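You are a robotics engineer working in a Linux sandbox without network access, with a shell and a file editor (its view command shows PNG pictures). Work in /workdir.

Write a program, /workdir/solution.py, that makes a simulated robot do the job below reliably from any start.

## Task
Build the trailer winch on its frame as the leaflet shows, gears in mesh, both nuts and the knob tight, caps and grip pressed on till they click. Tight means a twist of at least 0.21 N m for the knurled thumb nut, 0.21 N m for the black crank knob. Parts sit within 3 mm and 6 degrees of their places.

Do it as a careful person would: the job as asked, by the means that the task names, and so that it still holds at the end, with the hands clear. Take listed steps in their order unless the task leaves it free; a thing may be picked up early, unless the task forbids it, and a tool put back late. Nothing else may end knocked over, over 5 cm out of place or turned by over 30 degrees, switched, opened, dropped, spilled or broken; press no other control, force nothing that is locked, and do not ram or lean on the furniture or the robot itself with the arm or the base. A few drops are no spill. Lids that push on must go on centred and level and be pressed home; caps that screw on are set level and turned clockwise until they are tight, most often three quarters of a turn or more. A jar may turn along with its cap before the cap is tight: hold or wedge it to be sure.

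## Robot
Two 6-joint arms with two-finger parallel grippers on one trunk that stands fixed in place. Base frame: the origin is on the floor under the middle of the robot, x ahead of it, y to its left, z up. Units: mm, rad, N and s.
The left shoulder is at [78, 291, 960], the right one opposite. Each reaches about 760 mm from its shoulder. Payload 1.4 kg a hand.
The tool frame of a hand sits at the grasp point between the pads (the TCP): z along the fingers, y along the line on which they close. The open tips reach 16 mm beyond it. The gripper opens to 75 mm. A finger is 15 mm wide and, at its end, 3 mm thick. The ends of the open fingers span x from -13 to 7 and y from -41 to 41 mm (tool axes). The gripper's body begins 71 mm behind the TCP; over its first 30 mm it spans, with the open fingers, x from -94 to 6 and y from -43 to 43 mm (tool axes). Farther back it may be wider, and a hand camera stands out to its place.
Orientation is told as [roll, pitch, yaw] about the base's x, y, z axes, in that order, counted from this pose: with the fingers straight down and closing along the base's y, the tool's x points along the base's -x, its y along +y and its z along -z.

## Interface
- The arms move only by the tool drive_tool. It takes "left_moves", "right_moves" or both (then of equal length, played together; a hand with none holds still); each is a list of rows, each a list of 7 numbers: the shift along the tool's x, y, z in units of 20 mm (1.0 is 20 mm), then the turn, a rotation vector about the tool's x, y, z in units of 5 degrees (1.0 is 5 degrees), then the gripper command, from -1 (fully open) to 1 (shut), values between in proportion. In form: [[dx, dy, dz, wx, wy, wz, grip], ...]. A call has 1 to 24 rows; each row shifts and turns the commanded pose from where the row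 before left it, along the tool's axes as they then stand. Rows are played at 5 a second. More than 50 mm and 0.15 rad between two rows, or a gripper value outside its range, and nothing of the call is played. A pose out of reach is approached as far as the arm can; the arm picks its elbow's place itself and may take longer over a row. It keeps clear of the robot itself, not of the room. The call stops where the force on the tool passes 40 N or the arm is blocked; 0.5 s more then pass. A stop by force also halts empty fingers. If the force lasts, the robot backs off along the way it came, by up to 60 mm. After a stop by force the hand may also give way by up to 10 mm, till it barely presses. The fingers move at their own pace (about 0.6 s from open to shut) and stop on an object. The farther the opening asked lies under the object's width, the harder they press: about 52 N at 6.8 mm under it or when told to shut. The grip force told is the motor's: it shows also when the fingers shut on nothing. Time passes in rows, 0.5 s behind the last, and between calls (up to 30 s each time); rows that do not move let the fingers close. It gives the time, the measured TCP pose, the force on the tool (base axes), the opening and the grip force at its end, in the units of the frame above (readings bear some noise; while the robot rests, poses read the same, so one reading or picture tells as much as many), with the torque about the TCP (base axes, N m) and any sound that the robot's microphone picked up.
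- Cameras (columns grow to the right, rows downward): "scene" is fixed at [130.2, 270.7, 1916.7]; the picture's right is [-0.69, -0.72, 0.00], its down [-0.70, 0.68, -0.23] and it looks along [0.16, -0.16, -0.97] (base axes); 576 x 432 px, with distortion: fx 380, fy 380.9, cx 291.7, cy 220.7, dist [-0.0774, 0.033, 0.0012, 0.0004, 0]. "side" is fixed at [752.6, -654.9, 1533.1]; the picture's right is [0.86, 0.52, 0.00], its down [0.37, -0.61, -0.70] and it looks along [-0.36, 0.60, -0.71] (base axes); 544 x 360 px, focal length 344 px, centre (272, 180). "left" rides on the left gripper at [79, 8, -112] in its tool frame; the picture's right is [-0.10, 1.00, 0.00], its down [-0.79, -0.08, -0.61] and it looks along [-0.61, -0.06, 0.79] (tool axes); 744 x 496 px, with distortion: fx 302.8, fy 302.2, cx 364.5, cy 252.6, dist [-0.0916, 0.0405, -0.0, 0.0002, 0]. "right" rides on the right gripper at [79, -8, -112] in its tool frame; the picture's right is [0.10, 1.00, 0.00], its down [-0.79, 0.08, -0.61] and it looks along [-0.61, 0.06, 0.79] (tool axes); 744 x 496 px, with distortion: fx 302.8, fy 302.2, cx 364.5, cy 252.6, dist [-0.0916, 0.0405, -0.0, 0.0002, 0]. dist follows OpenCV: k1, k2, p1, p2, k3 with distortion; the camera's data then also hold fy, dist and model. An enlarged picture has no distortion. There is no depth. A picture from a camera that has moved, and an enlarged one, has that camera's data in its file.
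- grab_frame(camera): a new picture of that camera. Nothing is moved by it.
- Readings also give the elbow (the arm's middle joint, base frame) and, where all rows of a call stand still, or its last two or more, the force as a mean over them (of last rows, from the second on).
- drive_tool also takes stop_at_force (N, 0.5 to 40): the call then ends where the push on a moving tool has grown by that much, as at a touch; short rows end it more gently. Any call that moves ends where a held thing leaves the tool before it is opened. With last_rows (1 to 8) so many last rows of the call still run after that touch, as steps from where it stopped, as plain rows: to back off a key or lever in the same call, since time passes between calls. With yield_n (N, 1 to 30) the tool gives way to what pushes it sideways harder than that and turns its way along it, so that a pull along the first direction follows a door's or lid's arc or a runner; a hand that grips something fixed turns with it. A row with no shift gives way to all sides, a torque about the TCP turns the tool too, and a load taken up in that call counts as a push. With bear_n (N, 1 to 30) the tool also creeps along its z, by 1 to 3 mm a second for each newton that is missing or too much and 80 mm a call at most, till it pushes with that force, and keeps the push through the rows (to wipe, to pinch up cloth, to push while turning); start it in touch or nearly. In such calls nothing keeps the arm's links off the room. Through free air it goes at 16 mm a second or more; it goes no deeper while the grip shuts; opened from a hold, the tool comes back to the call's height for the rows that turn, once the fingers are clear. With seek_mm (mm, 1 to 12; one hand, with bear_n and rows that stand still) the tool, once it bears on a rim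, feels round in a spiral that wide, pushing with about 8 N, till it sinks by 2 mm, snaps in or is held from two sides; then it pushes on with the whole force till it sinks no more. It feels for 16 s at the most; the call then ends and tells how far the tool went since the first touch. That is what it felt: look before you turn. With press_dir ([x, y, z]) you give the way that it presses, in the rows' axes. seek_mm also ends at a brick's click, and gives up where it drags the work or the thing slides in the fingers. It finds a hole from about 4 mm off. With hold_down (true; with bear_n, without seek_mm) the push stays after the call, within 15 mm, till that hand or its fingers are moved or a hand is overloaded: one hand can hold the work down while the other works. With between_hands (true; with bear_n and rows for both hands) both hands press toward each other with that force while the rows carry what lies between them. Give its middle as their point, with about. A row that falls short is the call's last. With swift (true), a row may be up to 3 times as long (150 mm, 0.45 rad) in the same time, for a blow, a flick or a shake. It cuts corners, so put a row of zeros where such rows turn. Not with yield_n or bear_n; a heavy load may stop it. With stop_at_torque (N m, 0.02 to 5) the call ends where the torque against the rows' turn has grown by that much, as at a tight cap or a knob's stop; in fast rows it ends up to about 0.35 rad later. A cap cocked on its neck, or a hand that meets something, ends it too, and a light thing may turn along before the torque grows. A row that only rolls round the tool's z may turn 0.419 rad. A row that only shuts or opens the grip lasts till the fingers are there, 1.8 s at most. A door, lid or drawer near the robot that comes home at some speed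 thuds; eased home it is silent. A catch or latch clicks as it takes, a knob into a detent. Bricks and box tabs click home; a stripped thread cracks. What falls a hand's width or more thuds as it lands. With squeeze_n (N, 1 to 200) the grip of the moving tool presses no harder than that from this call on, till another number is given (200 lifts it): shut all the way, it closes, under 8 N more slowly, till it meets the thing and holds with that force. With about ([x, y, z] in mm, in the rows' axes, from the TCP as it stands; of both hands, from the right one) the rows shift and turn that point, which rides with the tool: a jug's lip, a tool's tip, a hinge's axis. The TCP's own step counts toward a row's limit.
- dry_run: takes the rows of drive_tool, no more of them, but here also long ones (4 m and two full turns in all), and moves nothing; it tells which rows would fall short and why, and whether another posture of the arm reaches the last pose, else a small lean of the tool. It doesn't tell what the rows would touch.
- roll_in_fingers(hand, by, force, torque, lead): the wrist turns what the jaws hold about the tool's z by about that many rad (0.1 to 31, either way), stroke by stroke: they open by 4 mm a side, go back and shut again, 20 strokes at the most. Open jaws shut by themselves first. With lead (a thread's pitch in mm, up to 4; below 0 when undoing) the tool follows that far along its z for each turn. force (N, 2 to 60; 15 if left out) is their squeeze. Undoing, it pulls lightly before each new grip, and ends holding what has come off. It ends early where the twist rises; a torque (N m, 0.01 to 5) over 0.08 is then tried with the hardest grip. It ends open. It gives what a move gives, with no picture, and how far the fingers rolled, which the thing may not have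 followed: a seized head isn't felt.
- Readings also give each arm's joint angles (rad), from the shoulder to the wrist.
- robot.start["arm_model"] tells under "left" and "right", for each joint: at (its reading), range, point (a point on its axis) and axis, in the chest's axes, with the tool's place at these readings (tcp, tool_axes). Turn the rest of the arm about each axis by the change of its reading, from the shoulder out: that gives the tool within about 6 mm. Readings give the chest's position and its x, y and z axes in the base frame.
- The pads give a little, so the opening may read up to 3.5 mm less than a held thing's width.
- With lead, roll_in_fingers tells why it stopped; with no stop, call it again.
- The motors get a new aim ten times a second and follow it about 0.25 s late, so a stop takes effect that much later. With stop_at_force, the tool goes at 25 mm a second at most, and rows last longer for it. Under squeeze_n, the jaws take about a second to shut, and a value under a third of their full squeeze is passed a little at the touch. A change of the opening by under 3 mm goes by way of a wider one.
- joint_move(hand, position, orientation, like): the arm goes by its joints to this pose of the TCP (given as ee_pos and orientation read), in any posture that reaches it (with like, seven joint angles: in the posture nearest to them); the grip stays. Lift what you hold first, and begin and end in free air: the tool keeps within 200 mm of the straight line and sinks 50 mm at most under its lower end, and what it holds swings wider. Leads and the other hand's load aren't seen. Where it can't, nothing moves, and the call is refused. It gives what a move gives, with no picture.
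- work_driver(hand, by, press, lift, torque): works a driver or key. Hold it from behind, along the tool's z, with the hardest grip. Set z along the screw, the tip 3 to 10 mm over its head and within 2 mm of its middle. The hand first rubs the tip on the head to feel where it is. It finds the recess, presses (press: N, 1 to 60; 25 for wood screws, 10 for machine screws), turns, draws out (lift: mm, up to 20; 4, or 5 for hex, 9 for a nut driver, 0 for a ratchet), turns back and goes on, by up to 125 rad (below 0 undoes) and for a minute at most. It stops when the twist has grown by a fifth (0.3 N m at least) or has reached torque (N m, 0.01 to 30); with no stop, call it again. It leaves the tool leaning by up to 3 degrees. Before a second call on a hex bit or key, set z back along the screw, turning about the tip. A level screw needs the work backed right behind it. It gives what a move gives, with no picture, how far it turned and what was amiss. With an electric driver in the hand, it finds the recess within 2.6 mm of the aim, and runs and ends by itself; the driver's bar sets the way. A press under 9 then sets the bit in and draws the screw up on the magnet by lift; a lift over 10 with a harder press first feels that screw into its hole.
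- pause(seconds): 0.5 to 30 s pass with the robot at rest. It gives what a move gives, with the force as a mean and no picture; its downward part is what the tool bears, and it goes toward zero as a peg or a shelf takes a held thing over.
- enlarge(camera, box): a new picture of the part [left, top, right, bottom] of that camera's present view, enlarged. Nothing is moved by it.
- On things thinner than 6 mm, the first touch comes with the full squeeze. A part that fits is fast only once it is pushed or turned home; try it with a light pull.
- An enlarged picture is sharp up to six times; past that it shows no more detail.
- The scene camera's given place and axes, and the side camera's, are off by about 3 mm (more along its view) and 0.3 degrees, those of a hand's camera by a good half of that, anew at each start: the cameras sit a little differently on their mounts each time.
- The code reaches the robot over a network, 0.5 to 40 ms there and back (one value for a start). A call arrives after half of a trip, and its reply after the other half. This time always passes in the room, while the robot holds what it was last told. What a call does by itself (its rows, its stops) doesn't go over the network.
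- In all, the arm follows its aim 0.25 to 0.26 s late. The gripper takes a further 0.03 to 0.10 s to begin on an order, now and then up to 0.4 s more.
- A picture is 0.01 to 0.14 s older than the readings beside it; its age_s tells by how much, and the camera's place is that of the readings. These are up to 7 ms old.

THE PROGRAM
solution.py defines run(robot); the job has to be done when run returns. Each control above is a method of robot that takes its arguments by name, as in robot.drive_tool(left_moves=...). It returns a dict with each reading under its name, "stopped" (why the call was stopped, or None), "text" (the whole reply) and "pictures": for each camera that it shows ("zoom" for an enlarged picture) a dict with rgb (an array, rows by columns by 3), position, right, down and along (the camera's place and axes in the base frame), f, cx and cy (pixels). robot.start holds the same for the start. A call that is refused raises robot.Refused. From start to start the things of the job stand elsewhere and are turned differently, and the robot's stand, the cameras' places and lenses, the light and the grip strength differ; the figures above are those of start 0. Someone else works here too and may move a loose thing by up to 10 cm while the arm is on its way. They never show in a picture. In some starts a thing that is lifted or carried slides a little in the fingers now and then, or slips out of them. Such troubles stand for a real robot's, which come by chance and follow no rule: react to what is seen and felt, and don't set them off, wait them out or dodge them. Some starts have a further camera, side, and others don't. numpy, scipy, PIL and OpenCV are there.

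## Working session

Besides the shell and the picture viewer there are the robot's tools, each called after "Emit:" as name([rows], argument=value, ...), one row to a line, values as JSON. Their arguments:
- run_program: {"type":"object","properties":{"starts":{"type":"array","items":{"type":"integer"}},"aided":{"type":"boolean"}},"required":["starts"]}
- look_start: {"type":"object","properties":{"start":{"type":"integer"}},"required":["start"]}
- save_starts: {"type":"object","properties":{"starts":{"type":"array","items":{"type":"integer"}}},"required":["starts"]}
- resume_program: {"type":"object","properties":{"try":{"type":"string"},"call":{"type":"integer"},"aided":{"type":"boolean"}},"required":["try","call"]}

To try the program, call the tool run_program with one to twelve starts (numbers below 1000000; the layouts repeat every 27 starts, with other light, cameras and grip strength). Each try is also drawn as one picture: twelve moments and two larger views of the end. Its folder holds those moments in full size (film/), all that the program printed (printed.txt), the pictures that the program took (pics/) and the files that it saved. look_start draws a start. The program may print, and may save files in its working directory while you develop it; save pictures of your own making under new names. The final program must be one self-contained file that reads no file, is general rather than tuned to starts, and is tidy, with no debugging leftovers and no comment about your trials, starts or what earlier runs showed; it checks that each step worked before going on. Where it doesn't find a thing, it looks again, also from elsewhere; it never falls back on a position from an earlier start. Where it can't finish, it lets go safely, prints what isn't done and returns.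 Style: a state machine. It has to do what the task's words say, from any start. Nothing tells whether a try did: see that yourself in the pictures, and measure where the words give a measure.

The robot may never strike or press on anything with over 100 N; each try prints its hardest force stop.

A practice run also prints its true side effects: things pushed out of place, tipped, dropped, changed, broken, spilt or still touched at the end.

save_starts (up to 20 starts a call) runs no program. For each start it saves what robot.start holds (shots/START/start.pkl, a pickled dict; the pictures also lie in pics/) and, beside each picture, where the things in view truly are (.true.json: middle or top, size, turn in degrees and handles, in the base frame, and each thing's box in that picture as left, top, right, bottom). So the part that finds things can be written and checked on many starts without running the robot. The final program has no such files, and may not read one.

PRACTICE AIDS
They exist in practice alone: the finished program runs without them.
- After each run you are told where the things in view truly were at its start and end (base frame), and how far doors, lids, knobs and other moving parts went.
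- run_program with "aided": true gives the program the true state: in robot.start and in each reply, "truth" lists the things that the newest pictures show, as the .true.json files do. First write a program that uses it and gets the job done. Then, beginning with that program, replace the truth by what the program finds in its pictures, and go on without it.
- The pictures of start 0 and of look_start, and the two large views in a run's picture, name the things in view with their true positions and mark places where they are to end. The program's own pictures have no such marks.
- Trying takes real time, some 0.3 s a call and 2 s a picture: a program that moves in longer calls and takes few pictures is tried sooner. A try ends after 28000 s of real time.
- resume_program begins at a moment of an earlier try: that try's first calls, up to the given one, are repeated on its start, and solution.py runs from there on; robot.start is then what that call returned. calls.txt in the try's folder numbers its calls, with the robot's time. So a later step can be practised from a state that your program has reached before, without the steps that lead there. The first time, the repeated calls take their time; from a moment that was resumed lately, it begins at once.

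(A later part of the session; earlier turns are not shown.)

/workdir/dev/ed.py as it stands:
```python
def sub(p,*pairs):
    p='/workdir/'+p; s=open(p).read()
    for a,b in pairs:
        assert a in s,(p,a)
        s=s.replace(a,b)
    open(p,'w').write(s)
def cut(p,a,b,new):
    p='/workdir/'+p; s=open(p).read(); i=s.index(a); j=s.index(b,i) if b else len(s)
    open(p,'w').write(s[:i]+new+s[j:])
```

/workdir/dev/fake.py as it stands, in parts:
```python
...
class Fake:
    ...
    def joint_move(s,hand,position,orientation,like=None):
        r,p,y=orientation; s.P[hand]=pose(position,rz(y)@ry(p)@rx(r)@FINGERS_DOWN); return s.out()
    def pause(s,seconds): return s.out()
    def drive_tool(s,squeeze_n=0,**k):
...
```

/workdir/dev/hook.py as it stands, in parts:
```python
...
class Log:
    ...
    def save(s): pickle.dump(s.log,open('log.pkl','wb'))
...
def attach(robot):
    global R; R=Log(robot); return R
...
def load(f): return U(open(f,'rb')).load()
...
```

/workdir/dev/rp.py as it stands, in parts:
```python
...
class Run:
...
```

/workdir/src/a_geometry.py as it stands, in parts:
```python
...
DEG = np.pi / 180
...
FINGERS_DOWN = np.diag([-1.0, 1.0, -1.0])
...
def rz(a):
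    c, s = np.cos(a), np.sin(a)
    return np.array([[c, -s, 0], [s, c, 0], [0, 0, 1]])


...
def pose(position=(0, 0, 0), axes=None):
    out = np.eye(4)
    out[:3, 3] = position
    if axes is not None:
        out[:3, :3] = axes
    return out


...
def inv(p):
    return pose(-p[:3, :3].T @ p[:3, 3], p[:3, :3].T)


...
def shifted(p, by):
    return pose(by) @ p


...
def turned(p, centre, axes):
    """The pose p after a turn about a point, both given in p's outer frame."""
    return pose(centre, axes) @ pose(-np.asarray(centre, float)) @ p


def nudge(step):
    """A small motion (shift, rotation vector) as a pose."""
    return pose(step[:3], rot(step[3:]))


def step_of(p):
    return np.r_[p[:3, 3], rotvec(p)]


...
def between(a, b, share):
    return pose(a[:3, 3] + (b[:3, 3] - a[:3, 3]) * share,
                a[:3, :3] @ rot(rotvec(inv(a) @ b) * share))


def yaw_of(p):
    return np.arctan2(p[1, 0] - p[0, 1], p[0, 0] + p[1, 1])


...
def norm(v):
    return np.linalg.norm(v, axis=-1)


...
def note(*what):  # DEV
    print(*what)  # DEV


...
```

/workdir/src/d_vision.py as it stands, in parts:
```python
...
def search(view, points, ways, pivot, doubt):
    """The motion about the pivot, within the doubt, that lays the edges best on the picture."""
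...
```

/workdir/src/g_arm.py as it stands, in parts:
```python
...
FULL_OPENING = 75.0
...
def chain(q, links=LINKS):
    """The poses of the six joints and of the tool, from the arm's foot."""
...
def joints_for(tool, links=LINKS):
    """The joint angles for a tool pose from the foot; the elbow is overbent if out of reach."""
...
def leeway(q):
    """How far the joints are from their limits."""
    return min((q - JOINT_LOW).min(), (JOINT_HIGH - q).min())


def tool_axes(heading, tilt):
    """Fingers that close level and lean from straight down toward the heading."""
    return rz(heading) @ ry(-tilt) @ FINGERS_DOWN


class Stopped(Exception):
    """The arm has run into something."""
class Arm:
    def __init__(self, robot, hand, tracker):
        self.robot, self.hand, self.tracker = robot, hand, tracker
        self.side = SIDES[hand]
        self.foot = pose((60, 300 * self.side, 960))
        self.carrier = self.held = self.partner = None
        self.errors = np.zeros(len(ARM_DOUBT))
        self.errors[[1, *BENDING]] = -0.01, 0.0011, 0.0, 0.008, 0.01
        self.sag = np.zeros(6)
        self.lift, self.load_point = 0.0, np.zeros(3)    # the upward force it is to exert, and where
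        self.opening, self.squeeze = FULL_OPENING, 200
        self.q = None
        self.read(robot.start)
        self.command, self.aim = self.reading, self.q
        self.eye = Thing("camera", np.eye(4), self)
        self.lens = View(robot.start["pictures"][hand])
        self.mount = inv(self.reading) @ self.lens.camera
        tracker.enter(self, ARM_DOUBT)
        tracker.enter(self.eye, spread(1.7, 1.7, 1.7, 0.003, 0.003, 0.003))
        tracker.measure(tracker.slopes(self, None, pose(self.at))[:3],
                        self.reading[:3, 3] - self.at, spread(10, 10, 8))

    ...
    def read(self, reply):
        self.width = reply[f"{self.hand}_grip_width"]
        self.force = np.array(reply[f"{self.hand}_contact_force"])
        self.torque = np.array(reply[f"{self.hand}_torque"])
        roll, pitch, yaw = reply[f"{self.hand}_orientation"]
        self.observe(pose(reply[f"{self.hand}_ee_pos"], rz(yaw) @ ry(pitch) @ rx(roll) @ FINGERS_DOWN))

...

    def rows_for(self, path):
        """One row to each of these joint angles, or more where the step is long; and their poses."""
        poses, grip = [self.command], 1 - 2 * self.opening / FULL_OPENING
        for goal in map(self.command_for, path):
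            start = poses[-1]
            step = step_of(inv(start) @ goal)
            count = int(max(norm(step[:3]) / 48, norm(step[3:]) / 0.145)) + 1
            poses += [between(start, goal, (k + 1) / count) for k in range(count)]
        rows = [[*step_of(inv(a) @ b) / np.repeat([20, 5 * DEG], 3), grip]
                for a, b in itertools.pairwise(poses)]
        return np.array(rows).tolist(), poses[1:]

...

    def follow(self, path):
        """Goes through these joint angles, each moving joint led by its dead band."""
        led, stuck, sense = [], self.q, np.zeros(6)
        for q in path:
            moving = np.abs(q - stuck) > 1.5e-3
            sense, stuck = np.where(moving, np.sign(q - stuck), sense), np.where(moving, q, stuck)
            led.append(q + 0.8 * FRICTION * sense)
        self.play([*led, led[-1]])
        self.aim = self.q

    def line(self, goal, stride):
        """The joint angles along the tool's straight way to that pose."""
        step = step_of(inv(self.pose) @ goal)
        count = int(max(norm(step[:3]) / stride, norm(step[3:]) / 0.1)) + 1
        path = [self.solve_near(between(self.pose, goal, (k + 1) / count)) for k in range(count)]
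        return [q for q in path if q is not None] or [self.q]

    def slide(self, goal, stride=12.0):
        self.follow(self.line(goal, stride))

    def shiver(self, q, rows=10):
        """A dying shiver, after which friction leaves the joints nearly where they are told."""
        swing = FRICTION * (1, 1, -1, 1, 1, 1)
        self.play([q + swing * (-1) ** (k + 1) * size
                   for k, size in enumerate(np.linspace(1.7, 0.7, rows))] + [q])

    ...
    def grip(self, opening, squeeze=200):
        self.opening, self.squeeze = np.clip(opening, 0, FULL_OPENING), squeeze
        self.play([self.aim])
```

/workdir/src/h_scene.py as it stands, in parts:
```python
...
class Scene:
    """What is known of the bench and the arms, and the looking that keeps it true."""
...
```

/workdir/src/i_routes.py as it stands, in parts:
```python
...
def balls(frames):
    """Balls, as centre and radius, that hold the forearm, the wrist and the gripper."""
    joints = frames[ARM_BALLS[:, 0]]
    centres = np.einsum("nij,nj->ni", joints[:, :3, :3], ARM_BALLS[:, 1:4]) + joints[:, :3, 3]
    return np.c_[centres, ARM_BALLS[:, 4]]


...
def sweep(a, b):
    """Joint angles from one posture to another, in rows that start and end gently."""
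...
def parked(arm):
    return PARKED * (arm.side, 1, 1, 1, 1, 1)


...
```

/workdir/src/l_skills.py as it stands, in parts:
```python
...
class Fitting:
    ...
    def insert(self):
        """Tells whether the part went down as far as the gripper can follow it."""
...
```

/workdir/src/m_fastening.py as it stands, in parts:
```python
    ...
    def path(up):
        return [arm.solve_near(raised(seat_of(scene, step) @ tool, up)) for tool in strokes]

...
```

```bash
cd /workdir
python3 - <<'E'
import sys; sys.path.insert(0,'dev')
from ed import *
cut('src/g_arm.py','    def rows_for','    def follow','''    def row(self, step=np.zeros(6)):
        return np.r_[step / np.repeat([20, 5 * DEG], 3), 1 - 2 * self.opening / FULL_OPENING].tolist()

    def rows_through(self, poses):
        return [self.row(step_of(inv(a) @ b)) for a, b in itertools.pairwise([self.command, *poses])]

    def commands(self, path):
        """A pose for each of these joint angles, and more between them where the step is long."""
        poses = [self.command]
        for goal in map(self.command_for, path):
            start = poses[-1]
            step = step_of(inv(start) @ goal)
            count = int(max(norm(step[:3]) / 49, norm(step[3:]) / 0.148)) + 1
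            poses += [between(start, goal, (k + 1) / count) for k in range(count)]
        return poses[1:]

    def allows(self, path):
        """Whether the robot itself finds that way free."""
        few = path[::-(len(path) // 24 + 1)][::-1]
        try:
            reply = self.robot.dry_run(**{f"{self.hand}_moves": self.rows_through(map(self.command_for, few))})
        except self.robot.Refused:
            return False
        return "short" not in reply["text"]

    def take_in(self, reply):
        for arm in (self, self.partner):
            arm.read(reply)
            arm.clicks += "heard" in reply["text"] and "snap" in reply["text"].split("heard")[1]

    def drive(self, rows, **options):
        reply = self.robot.drive_tool(**{f"{self.hand}_moves": rows}, squeeze_n=self.squeeze, **options)
        self.take_in(reply)
        self.moving = True
        if reply["stopped"]:
            self.command, self.aim = self.reading, self.q
            raise Stopped(reply["stopped"])
        for row in rows:
            self.command = self.command @ nudge(row[:6] * np.repeat([20, 5 * DEG], 3))
        if "out of reach" in reply["text"]:
            raise Stopped("out of reach")

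    def play(self, path, **options):
        """Commands these joint angles."""
        rows = self.rows_through(self.commands(path))
        for first in range(0, len(rows), 24):
            self.drive(rows[first:first + 24], **options)
        self.aim = path[-1]

    def rest(self):
        """Waits until the arm stands still."""
        for _ in range(4 * self.moving):
            before = self.reading
            self.take_in(self.robot.pause(seconds=0.5))
            if distance_between(before, self.reading, 150) < 1.5:
                break
        self.moving = False

''')
sub('src/g_arm.py',
('''        self.q = None
''','''        self.q, self.moving, self.clicks = None, False, 0
'''),
('''        self.opening, self.squeeze = np.clip(opening, 0, FULL_OPENING), squeeze
        self.play([self.aim])
''','''        rows = self.rows_through(self.commands([self.aim]))[-23:]
        self.opening, self.squeeze = np.clip(opening, 0, FULL_OPENING), squeeze
        self.drive(rows + [self.row()])
'''))
sub('src/a_geometry.py',('''def yaw_of''','''def distance_between(a, b, lever):
    """How far apart two poses are, their turn counted at that lever."""
    return norm(step_of(inv(a) @ b) * np.repeat([1, lever], 3))


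def yaw_of'''))
E
cat > solution.py <<'E'
import sys; sys.path.insert(0,'/workdir/dev')
import hook,traceback
from n_main import *
def run(robot):
    robot=hook.attach(robot)
    try:
        sc=Scene(robot); a=sc.arms[0]; b=sc.arms[1]
        note(robot.start['arm_model']['left'])
        b.follow(sweep(b.q,parked(b)))
        q0=joints_for(inv(a.foot)@pose((400,300,1000),tool_axes(0,0.3)))
        def bias(tag):
            try: a.follow(sweep(a.q,q0))
            except Stopped as e: note('stop in bias',e)
            for k in range(3):
                before=a.reading; a.take_in(robot.pause(seconds=0.5)); note('  moved',step_of(inv(before)@a.reading)*(1,1,1,150,150,150))
            o=[]
            for k in range(2): a.shiver(q0); o.append(a.reading[:3,3]-(400,300,1000))
            note(tag,*o,(a.q-q0)*1e3)
        def ori(T): return list(Rotation.from_matrix(T[:3,:3]@FINGERS_DOWN).as_euler('xyz'))
        def jm():
            T=a.reading; r=robot.joint_move(hand='left',position=list(T[:3,3]),orientation=ori(T)); a.command=T; a.take_in(r)
        bias('first')
        a.slide(shifted(a.pose,(30,40,20))); jm(); bias('after joint_move')
        try: a.play(a.line(shifted(a.pose,(60,80,60)),20),stop_at_force=0.5); note('no stop')
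        except Stopped as e: note(e)
        bias('after stop'); jm(); bias('jm')
        try: a.play(a.line(turned(a.pose,a.at,rz(1.2)),20),stop_at_torque=0.02); note('no stop')
        except Stopped as e: note(e)
        bias('after torque stop'); jm()
        try: a.drive(a.rows_through([shifted(a.command,(30*k,0,0)) for k in range(1,11)]))
        except Stopped as e: note(e,a.reading[:3,3],a.command[:3,3],a.q)
        try: a.drive([a.row()]); note('zero row',a.reading[:3,3])
        except Stopped as e: note(e)
        try: a.drive(a.rows_through([shifted(a.command,(-20,0,0))])); note('back 20',a.reading[:3,3])
        except Stopped as e: note(e,a.reading[:3,3])
        jm(); bias('after reach + jm')
        for el in (0.7,0.55,0.45,0.4,0.35,0.3):
            q=np.array([0.5,1.25,el,0.7,0.1,0.1])
            try:
                note('allows',a.allows(sweep(a.q,q))); a.follow(sweep(a.q,q)); a.shiver(q); note(el,(a.q-q)*1e3)
            except Stopped as e: note(el,e); jm()
        bias('end')
    except Exception: note(traceback.format_exc())
    finally: robot.save()
E
```

```text
(no output)
```

Emit:
run_program(starts=[2], aided=true)

```text
start 2: the program ran to its end; ended at 116 s after 71 calls; force stops 0; side effects: none; picture: runs/020_start2/film.png
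truly, at the start (base frame, mm): nylon thrust washer middle [319.0, 336.0, 760.0], turned -114.0 degrees; nylon thrust washer middle [297.0, 285.0, 760.0], turned -114.0 degrees; geared strap drum middle [299.0, 80.0, 765.0], turned -43.0 degrees; drum cheek middle [602.0, 244.0, 746.0], turned 99.0 degrees; pinion shaft middle [488.0, -184.0, 809.0], turned -80.0 degrees; ratchet ring middle [269.0, 429.0, 745.0], turned 118.0 degrees; red pawl middle [576.0, -211.0, 745.0], turned -48.0 degrees; spacer tube middle [429.0, -391.0, 775.0], turned -121.0 degrees; spacer tube middle [615.0, -331.0, 775.0], turned 117.0 degrees; upper side plate middle [417.0, 343.0, 756.0], turned -103.0 degrees; bronze bush middle [361.0, 545.0, 746.0], turned 120.0 degrees; winch crank middle [376.0, -228.0, 765.0], turned -68.0 degrees; knurled thumb nut middle [529.0, -78.0, 747.0], turned -178.0 degrees; knurled thumb nut middle [441.0, -340.0, 747.0], turned -167.0 degrees; black crank knob middle [546.0, -370.0, 748.0], turned 76.0 degrees; yellow pawl cap middle [573.0, -481.0, 746.0], turned -137.0 degrees
truly, at the end (base frame, mm): nylon thrust washer middle [319.0, 336.0, 760.0], turned -114.0 degrees; nylon thrust washer middle [297.0, 285.0, 760.0], turned -114.0 degrees; geared strap drum middle [299.0, 80.0, 765.0], turned -43.0 degrees; drum cheek middle [602.0, 244.0, 746.0], turned 99.0 degrees; pinion shaft middle [488.0, -184.0, 809.0], turned -80.0 degrees; ratchet ring middle [269.0, 429.0, 745.0], turned 118.0 degrees; red pawl middle [576.0, -211.0, 745.0], turned -48.0 degrees; spacer tube middle [429.0, -391.0, 775.0], turned -121.0 degrees; spacer tube middle [615.0, -331.0, 775.0], turned 117.0 degrees; upper side plate middle [417.0, 343.0, 756.0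], turned -103.0 degrees; bronze bush middle [361.0, 545.0, 746.0], turned 120.0 degrees; winch crank middle [376.0, -228.0, 765.0], turned -68.0 degrees; knurled thumb nut middle [529.0, -78.0, 747.0], turned -178.0 degrees; knurled thumb nut middle [441.0, -340.0, 747.0], turned -167.0 degrees; black crank knob middle [546.0, -370.0, 748.0], turned 76.0 degrees; yellow pawl cap middle [573.0, -481.0, 746.0], turned -137.0 degrees
```

```bash
cd /workdir && cut -c1-1500 runs/020_start2/notes.txt | sed 's/  */ /g'
```

```text
[0 0] {'at': [0.7463, 0.25482, 0.0, 1.44217, 1.46416, 1.55928, 0.7388], 'range': [[-2.58309, 3.01942], [-1.53589, 2.05949], [0.0, 0.0], [0.03491, 3.05433], [-1.53589, 1.53589], [0.03491, 3.10669], [-2.05949, 2.05949]], 'point': [[60.0, 300.0, -40.9], [74.7, 286.4, 0.0], [74.7, 286.4, 0.0], [123.5, 241.2, 255.5], [307.5, 71.1, 284.2], [335.5, 45.3, 209.4], [305.7, 72.3, 174.9]], 'axis': [[0.0, 0.0, -1.0], [0.6789, 0.7342, 0.0], [0.0, 0.0, 0.0], [0.6789, 0.7342, 0.0], [0.6789, 0.7342, 0.0], [0.7341, -0.6788, -0.0195], [0.0222, -0.0047, 0.9997]], 'slides': [False, False, False, False, False, False, False], 'tcp': [258.8, 73.2, 44.9], 'tool_axes': [[-0.9997, 0.0074, 0.0222], [0.0075, 1.0, 0.0046], [-0.0222, 0.0047, -0.9997]]}
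[3 7] moved [0. 0. 0. 0. 0. 0.]
[4 8] moved [ 0.1 0.1 -0.03 0. 0. 0. ]
[5 9] moved [ 0.03 -0. 0.1 0. 0. 0. ]
[7 14] first [-0.5 -0.9 -1.2] [-0.1 -0.8 -1.2] [-1.38 3.03 0.81 0.16 -1.89 -0.37]
[11 19] moved [0. 0. 0. 0. 0. 0.]
[12 20] moved [ 0.03 -0.1 0.1 0. 0. 0. ]
[13 21] moved [ 0.1 -0. -0.03 0. 0. 0. ]
[15 27] after joint_move [-0.2 0.3 -0.9] [-0.5 -0.1 -0.9] [-1.22 2.52 0.1 2.38 1.19 2.66]
[16 28] REPLY stopped in row 1 (left hand): the force on the tool changed by as much as was asked; the commanded pose now lies on the row's line, as far along as the tool got
[16 28] stopped in row 1 (left hand): the force on the tool changed by as much as was asked; the commanded pose now lies on the row's line, as far along as the tool got
[18 30] moved [-0. -0.2 0. 0. 0. 0. ]
[19 31] moved [-0.03 -0. -0.1 0. -0.15 0. ]
[20 32] moved [-0.1 0. 0.03 0. 0. 0. ]
[22 37] after stop [ 0.4 -0.4 0.4] [ 0.2 -0.2 0.2] [-1.56 -1.06 0.67 -1.61 1.87 0.42]
[25 40] moved [ 0.1 0. -0.03 0. 0. 0. ]
[26 41] moved [0.03 0. 0.1 0. 0. 0. ]
[27 42] moved [0. 0. 0. 0. 0. 0.]
[29 48] jm [ 0. -0.3 0. ] [-0.8 -0.4 -0.9] [-1.16 2.31 0.23 3.46 -0.24 0.8 ]
[30 51] no stop
[32 55] moved [ 0.1 0. -0.03 -0.09 0. -0.29]
[33 56] moved [0. 0. 0. 0. 0. 0.]
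[34 57] moved [-0. 0.1 0. 0. 0. 0. ]
[36 63] after torque stop [-1. 0.3 -0.6] [-0.9 0. -0.2] [ 0.06 -2.61 3.7 -0.09 -0.9 2.93]
[38 65] REPLY left hand out of reach, approached as far as the arm can: row 5 (row 5: joint 4 at its end (1 is at the shoulder); short by 9.0 mm and 0.0 rad)
[38 65] out of reach [539.2 300.2 997.7] [699.1 300. 999.8] [ 0. 0.93 0.37 1.55 -0. 0. ]
[39 66] zero row [534.6 300. 983.7]
[40 66] back 20 [522. 299.9 999.3]
[43 70] moved [0.15 0. 0.16 0. 0. 0. ]
[44 71] moved [0. 0. 0. 0. 0. 0.]
[45 72] moved [0. 0. 0. 0. 0. 0.]
[47 77] after reach + jm [-0.6 -0.2 -1.2] [-0.6 -0.6 -0.5] [-0.76 0.36 1.23 1.41 -2.36 1.18]
[48 77] REPLY every row is in reach
[48 77] allows True
[50 84] 0.7 [-0.24 -3.95 20.15 -7.24 0.71 0.11]
[51 84] REPLY every row is in reach
[51 84] allows True
[53 88] 0.55 [ -1.07 -6.27 23.13 -14.14 3.92 -0.67]
[54 88] REPLY every row is in reach
[54 88] allows True
[56 92] 0.45 [ -1.54 -18. 18.79 -14.03 1.84 0.42]
[57 92] REPLY every row is in reach
[57 92] allows True
[59 96] 0.4 [ 0.87 -6.73 16.04 -6.16 0.36 2.61]
[60 96] REPLY every row is in reach
[60 96] allows True
[62 100] 0.35 [ 2.5 -15.87 -0.62 -7.62 -3.21 1.56]
[63 100] REPLY every row is in reach
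[63 100] allows True
[65 104] 0.3 [ -1.22 -24.01 58.23 -23.78 1.29 0.68]
[67 109] moved [-2.44 -0.19 -1.72 0. -1.2 -0. ]
[68 110] moved [-0.12 0. -0.07 0. 0. 0. ]
[69 111] moved [-0.15 0. -0.17 0. 0. 0. ]
[71 116] end [-1.5 -0.2 0. ] [-1.5 0.2 0.8] [-0.36 -0.8 -2.83 8.62 1.52 1.57]
```

```bash
cd /workdir && cat > dev/r3.py <<'E'
from rp import *
import re
def P(r,h): ro,p,y=r[h+'_orientation']; return pose(r[h+'_ee_pos'],rz(y)@ry(p)@rx(ro)@FINGERS_DOWN)
def B(T,h): f=pose((60,300*SIDES[h],960)); q=joints_for(inv(f)@T); return balls(f@chain(q)),q
for d in sorted(glob.glob('/workdir/runs/01[5-9]_start*/log.pkl')):
    L=pickle.load(open(d,'rb')); ok=[]; seen=0
    for n,k,r in L:
        if n!='drive_tool': continue
        h='left' if 'left_moves' in k else 'right'; o='right' if h=='left' else 'left'
        (a,q),(b,_)=B(P(r,h),h),B(P(r,o),o); G=cdist(a[:,:3],b[:,:3])-a[:,3:]-b[:,3]
        if 'other arm' in r['text']:
            seen+=1
            if seen<4: print(d[14:24],h,'gap %.0f'%G.min(),np.unravel_index(G.argmin(),G.shape),re.findall(r'row \d+ \(',r['text']),len(k[h+'_moves']))
        elif 'body' in r['text']: print(d[14:24],h,'BODY',q,r[h+'_ee_pos'],a[np.argmin(np.hypot(a[:,0],a[:,1])-a[:,3])],re.findall(r'row \d+ \(',r['text']),len(k[h+'_moves']))
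        else: ok.append(G.min())
    print(d[14:24],'ok gaps',np.sort(ok)[:8].round())
E
cd dev && python3 r3.py | sed 's/np.int64//g'
```

```text
015_start0 left gap 7 ((1), (11)) ['row 1 ('] 7
015_start0 left gap 7 ((1), (11)) ['row 1 ('] 7
015_start0 left gap 7 ((1), (11)) ['row 1 ('] 7
015_start0 ok gaps [-12. -12. -11. -11. -11. -11. -11. -11.]
015_start1 ok gaps [41. 43. 43. 44. 45. 45. 45. 48.]
015_start2 left BODY [-1.04  0.15  2.33  0.02  0.78 -0.6 ] [324.9, 46.6, 873.8] [ 170.21  113.8  1096.68   52.  ] ['row 23 ('] 24
015_start2 left BODY [-1.04  0.16  2.33  0.02  0.78 -0.6 ] [324.1, 47.7, 871.2] [ 170.27  113.4  1095.09   52.  ] ['row 1 ('] 3
015_start2 left gap -24 ((6), (11)) ['row 4 ('] 18
015_start2 ok gaps [24. 24. 24. 24. 24. 25. 25. 25.]
016_start0 ok gaps [483. 484. 484. 485. 485. 485. 485. 485.]
016_start2 ok gaps [489. 490. 490. 491. 492. 492. 492. 492.]
016_start3 ok gaps [167. 174. 174. 209. 238. 395. 534. 544.]
017_start0 ok gaps [367. 368. 368. 369. 375. 376. 377. 377.]
017_start1 ok gaps [406. 406. 407. 407. 407. 407. 408. 408.]
017_start2 ok gaps [329. 329. 330. 330. 338. 339. 339. 339.]
017_start3 ok gaps [391. 391. 391. 391. 392. 393. 393. 394.]
018_start0 ok gaps [ 36.  36.  36.  36.  36. 211. 212. 222.]
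018_start1 ok gaps [ 46.  52.  53.  54. 170. 197. 198. 286.]
018_start2 ok gaps [ 49.  51.  51.  51.  52.  52.  52. 177.]
018_start5 ok gaps [ 24.  25.  26.  27.  27.  28.  30. 100.]
019_start0 left gap 29 ((0), (11)) ['row 4 ('] 9
019_start0 right BODY [ 1.61  0.21  1.61  0.99 -0.73  1.08] [125.9, 82.4, 997.9] [ -10.4    25.04 1023.52   30.  ] ['row 18 ('] 23
019_start0 ok gaps [38. 39. 39. 39. 39. 39. 39. 40.]
019_start1 ok gaps [41. 45. 46. 47. 47. 48. 50. 50.]
019_start2 ok gaps [27. 28. 28. 34. 36. 37. 37. 38.]
019_start5 ok gaps [23. 24. 24. 24. 24. 25. 25. 26.]
```

```bash
cd /workdir && cat > solution.py <<'E'
import sys; sys.path.insert(0,'/workdir/dev')
import hook,traceback,pickle
from n_main import *
def run(robot):
    sc=Scene(robot); a=sc.arms[0]; b=sc.arms[1]
    b.follow(sweep(b.q,parked(b))); rng=np.random.default_rng(0); out=[]
    a.follow(sweep(a.q,joints_for(inv(a.foot)@pose((400,150,950),tool_axes(-0.4,0.3)))))
    while len(out)<450:
        T=pose(rng.uniform((120,-150,750),(400,450,1050)),tool_axes(rng.uniform(-2.5,1.5),rng.uniform(-0.35,1.0))); q=joints_for(inv(a.foot)@T)
        if leeway(q)<0.05: continue
        r=robot.dry_run(left_moves=a.rows_through(map(a.command_for,np.linspace(a.q,q,5)[1:]))); out.append((q,r['text']))
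    pickle.dump(out,open('body.pkl','wb'))
E
```

```text
(no output)
```

Emit:
run_program(starts=[2], aided=true)

```text
start 2: the program ran to its end; ended at 13 s after 452 calls; force stops 0; side effects: none; picture: runs/021_start2/film.png
truly, at the start (base frame, mm): nylon thrust washer middle [319.0, 336.0, 760.0], turned -114.0 degrees; nylon thrust washer middle [297.0, 285.0, 760.0], turned -114.0 degrees; geared strap drum middle [299.0, 80.0, 765.0], turned -43.0 degrees; drum cheek middle [602.0, 244.0, 746.0], turned 99.0 degrees; pinion shaft middle [488.0, -184.0, 809.0], turned -80.0 degrees; ratchet ring middle [269.0, 429.0, 745.0], turned 118.0 degrees; red pawl middle [576.0, -211.0, 745.0], turned -48.0 degrees; spacer tube middle [429.0, -391.0, 775.0], turned -121.0 degrees; spacer tube middle [615.0, -331.0, 775.0], turned 117.0 degrees; upper side plate middle [417.0, 343.0, 756.0], turned -103.0 degrees; bronze bush middle [361.0, 545.0, 746.0], turned 120.0 degrees; winch crank middle [376.0, -228.0, 765.0], turned -68.0 degrees; knurled thumb nut middle [529.0, -78.0, 747.0], turned -178.0 degrees; knurled thumb nut middle [441.0, -340.0, 747.0], turned -167.0 degrees; black crank knob middle [546.0, -370.0, 748.0], turned 76.0 degrees; yellow pawl cap middle [573.0, -481.0, 746.0], turned -137.0 degrees
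truly, at the end (base frame, mm): nylon thrust washer middle [319.0, 336.0, 760.0], turned -114.0 degrees; nylon thrust washer middle [297.0, 285.0, 760.0], turned -114.0 degrees; geared strap drum middle [299.0, 80.0, 765.0], turned -43.0 degrees; drum cheek middle [602.0, 244.0, 746.0], turned 99.0 degrees; pinion shaft middle [488.0, -184.0, 809.0], turned -80.0 degrees; ratchet ring middle [269.0, 429.0, 745.0], turned 118.0 degrees; red pawl middle [576.0, -211.0, 745.0], turned -48.0 degrees; spacer tube middle [429.0, -391.0, 775.0], turned -121.0 degrees; spacer tube middle [615.0, -331.0, 775.0], turned 117.0 degrees; upper side plate middle [417.0, 343.0, 756.0], turned -103.0 degrees; bronze bush middle [361.0, 545.0, 746.0], turned 120.0 degrees; winch crank middle [376.0, -228.0, 765.0], turned -68.0 degrees; knurled thumb nut middle [529.0, -78.0, 747.0], turned -178.0 degrees; knurled thumb nut middle [441.0, -340.0, 747.0], turned -167.0 degrees; black crank knob middle [546.0, -370.0, 748.0], turned 76.0 degrees; yellow pawl cap middle [573.0, -481.0, 746.0], turned -137.0 degrees
```

```bash
cd /workdir && cat > dev/r4.py <<'E'
from rp import *
import re,collections
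from scipy.optimize import differential_evolution
D=pickle.load(open('/workdir/runs/021_start2/body.pkl','rb')); f=pose((60,300,960))
print(collections.Counter(re.sub(r'[-\d.]+','',t)[:110] for q,t in D).most_common(8))
D=[(q,t) for q,t in D if 'every' in t or 'body' in t]
Y=np.array([bool(re.search(r'row 4: the arm would meet the robot',t)) for q,t in D]); Bs=np.array([balls(f@chain(q)) for q,t in D]); print(len(Y),Y.sum())
def gap(x):
    c=Bs[...,:3]; 
    d1=np.hypot(np.maximum(c[...,0]-x[0],0),np.maximum(abs(c[...,1])-x[1],0))-x[2]
    d2=np.linalg.norm(np.maximum(np.stack([c[...,0]-x[3],abs(c[...,1])-x[4],c[...,2]-x[5]],-1),0),axis=-1)-x[6]
    return (np.minimum(d1,d2)-Bs[...,3]).min(1)
r=differential_evolution(lambda x:np.sum(1/(1+np.exp(-gap(x)*(2*Y-1)/5))),[(-100,150),(0,200),(0,120),(0,200),(0,450),(700,1100),(0,60)],seed=0,maxiter=60,tol=1e-3,polish=False)
g=gap(r.x); print(r.x,r.fun); print(np.sort(g[Y])[::-1][:15].round(),np.sort(g[~Y])[:15].round())
for i in np.argsort(-g*Y)[:6]: print(D[i][0],(f@chain(D[i][0])[-1])[:3,3],g[i].round(),D[i][1][:150])
E
cd dev && python3 r4.py
```

```text
[('every row is in reach', 406), ("left hand would fall short: row  (row : the arm would meet the robot's body; short by  mm and  rad; no clear p", 40), ("left hand would fall short: row ,  (row : the arm would meet the robot's body; short by  mm and  rad; no clear", 4)]
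450 40
[-61.58 142.65   7.36 128.7  391.94 825.05  30.  ] 15.607326953514377
[ 40.  36.  33.  21.   1.   0.  -1.  -2.  -3.  -4.  -4.  -5.  -7.  -9. -11.] [-52. -52. -52. -33.  -2.  -1.   3.   3.   5.   7.   8.   8.  10.  10.  12.]
[ 0.55 -0.41  2.5   1.27 -0.24 -0.8 ] [161.98 279.53 916.65] 40.0 left hand would fall short: row 4 (row 4: the arm would meet the robot's body; short by 21.0 mm and 0.175 rad; no clear posture reaches the last pose 
[ 0.51 -0.56  2.47  1.28 -0.21  1.81] [169.18 367.91 912.44] 36.0 left hand would fall short: row 4 (row 4: the arm would meet the robot's body; short by 4.0 mm and 0.017 rad; no clear posture reaches the last pose f
[ 0.59 -0.55  2.52  1.33 -0.54  1.88] [175.43 317.45 907.91] 33.0 left hand would fall short: row 4 (row 4: the arm would meet the robot's body; short by 18.0 mm and 0.087 rad; no clear posture reaches the last pose 
[-0.75 -0.58  2.61  1.18  0.61 -1.69] [182.39 267.28 891.19] 21.0 left hand would fall short: row 4 (row 4: the arm would meet the robot's body; short by 17.0 mm and 0.105 rad; no clear posture reaches the last pose 
[-1.05  0.1   2.15  0.9   0.05 -1.82] [171.28  38.04 872.28] 1.0 left hand would fall short: row 4 (row 4: the arm would meet the robot's body; short by 13.0 mm and 0.07 rad; no clear posture reaches the last pose f
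[-1.02  0.16  2.52 -0.15 -0.21  0.29] [212.12  10.92 806.66] 0.0 left hand would fall short: row 4 (row 4: the arm would meet the robot's body; short by 24.0 mm and 0.087 rad; no clear posture reaches the last pose 
```

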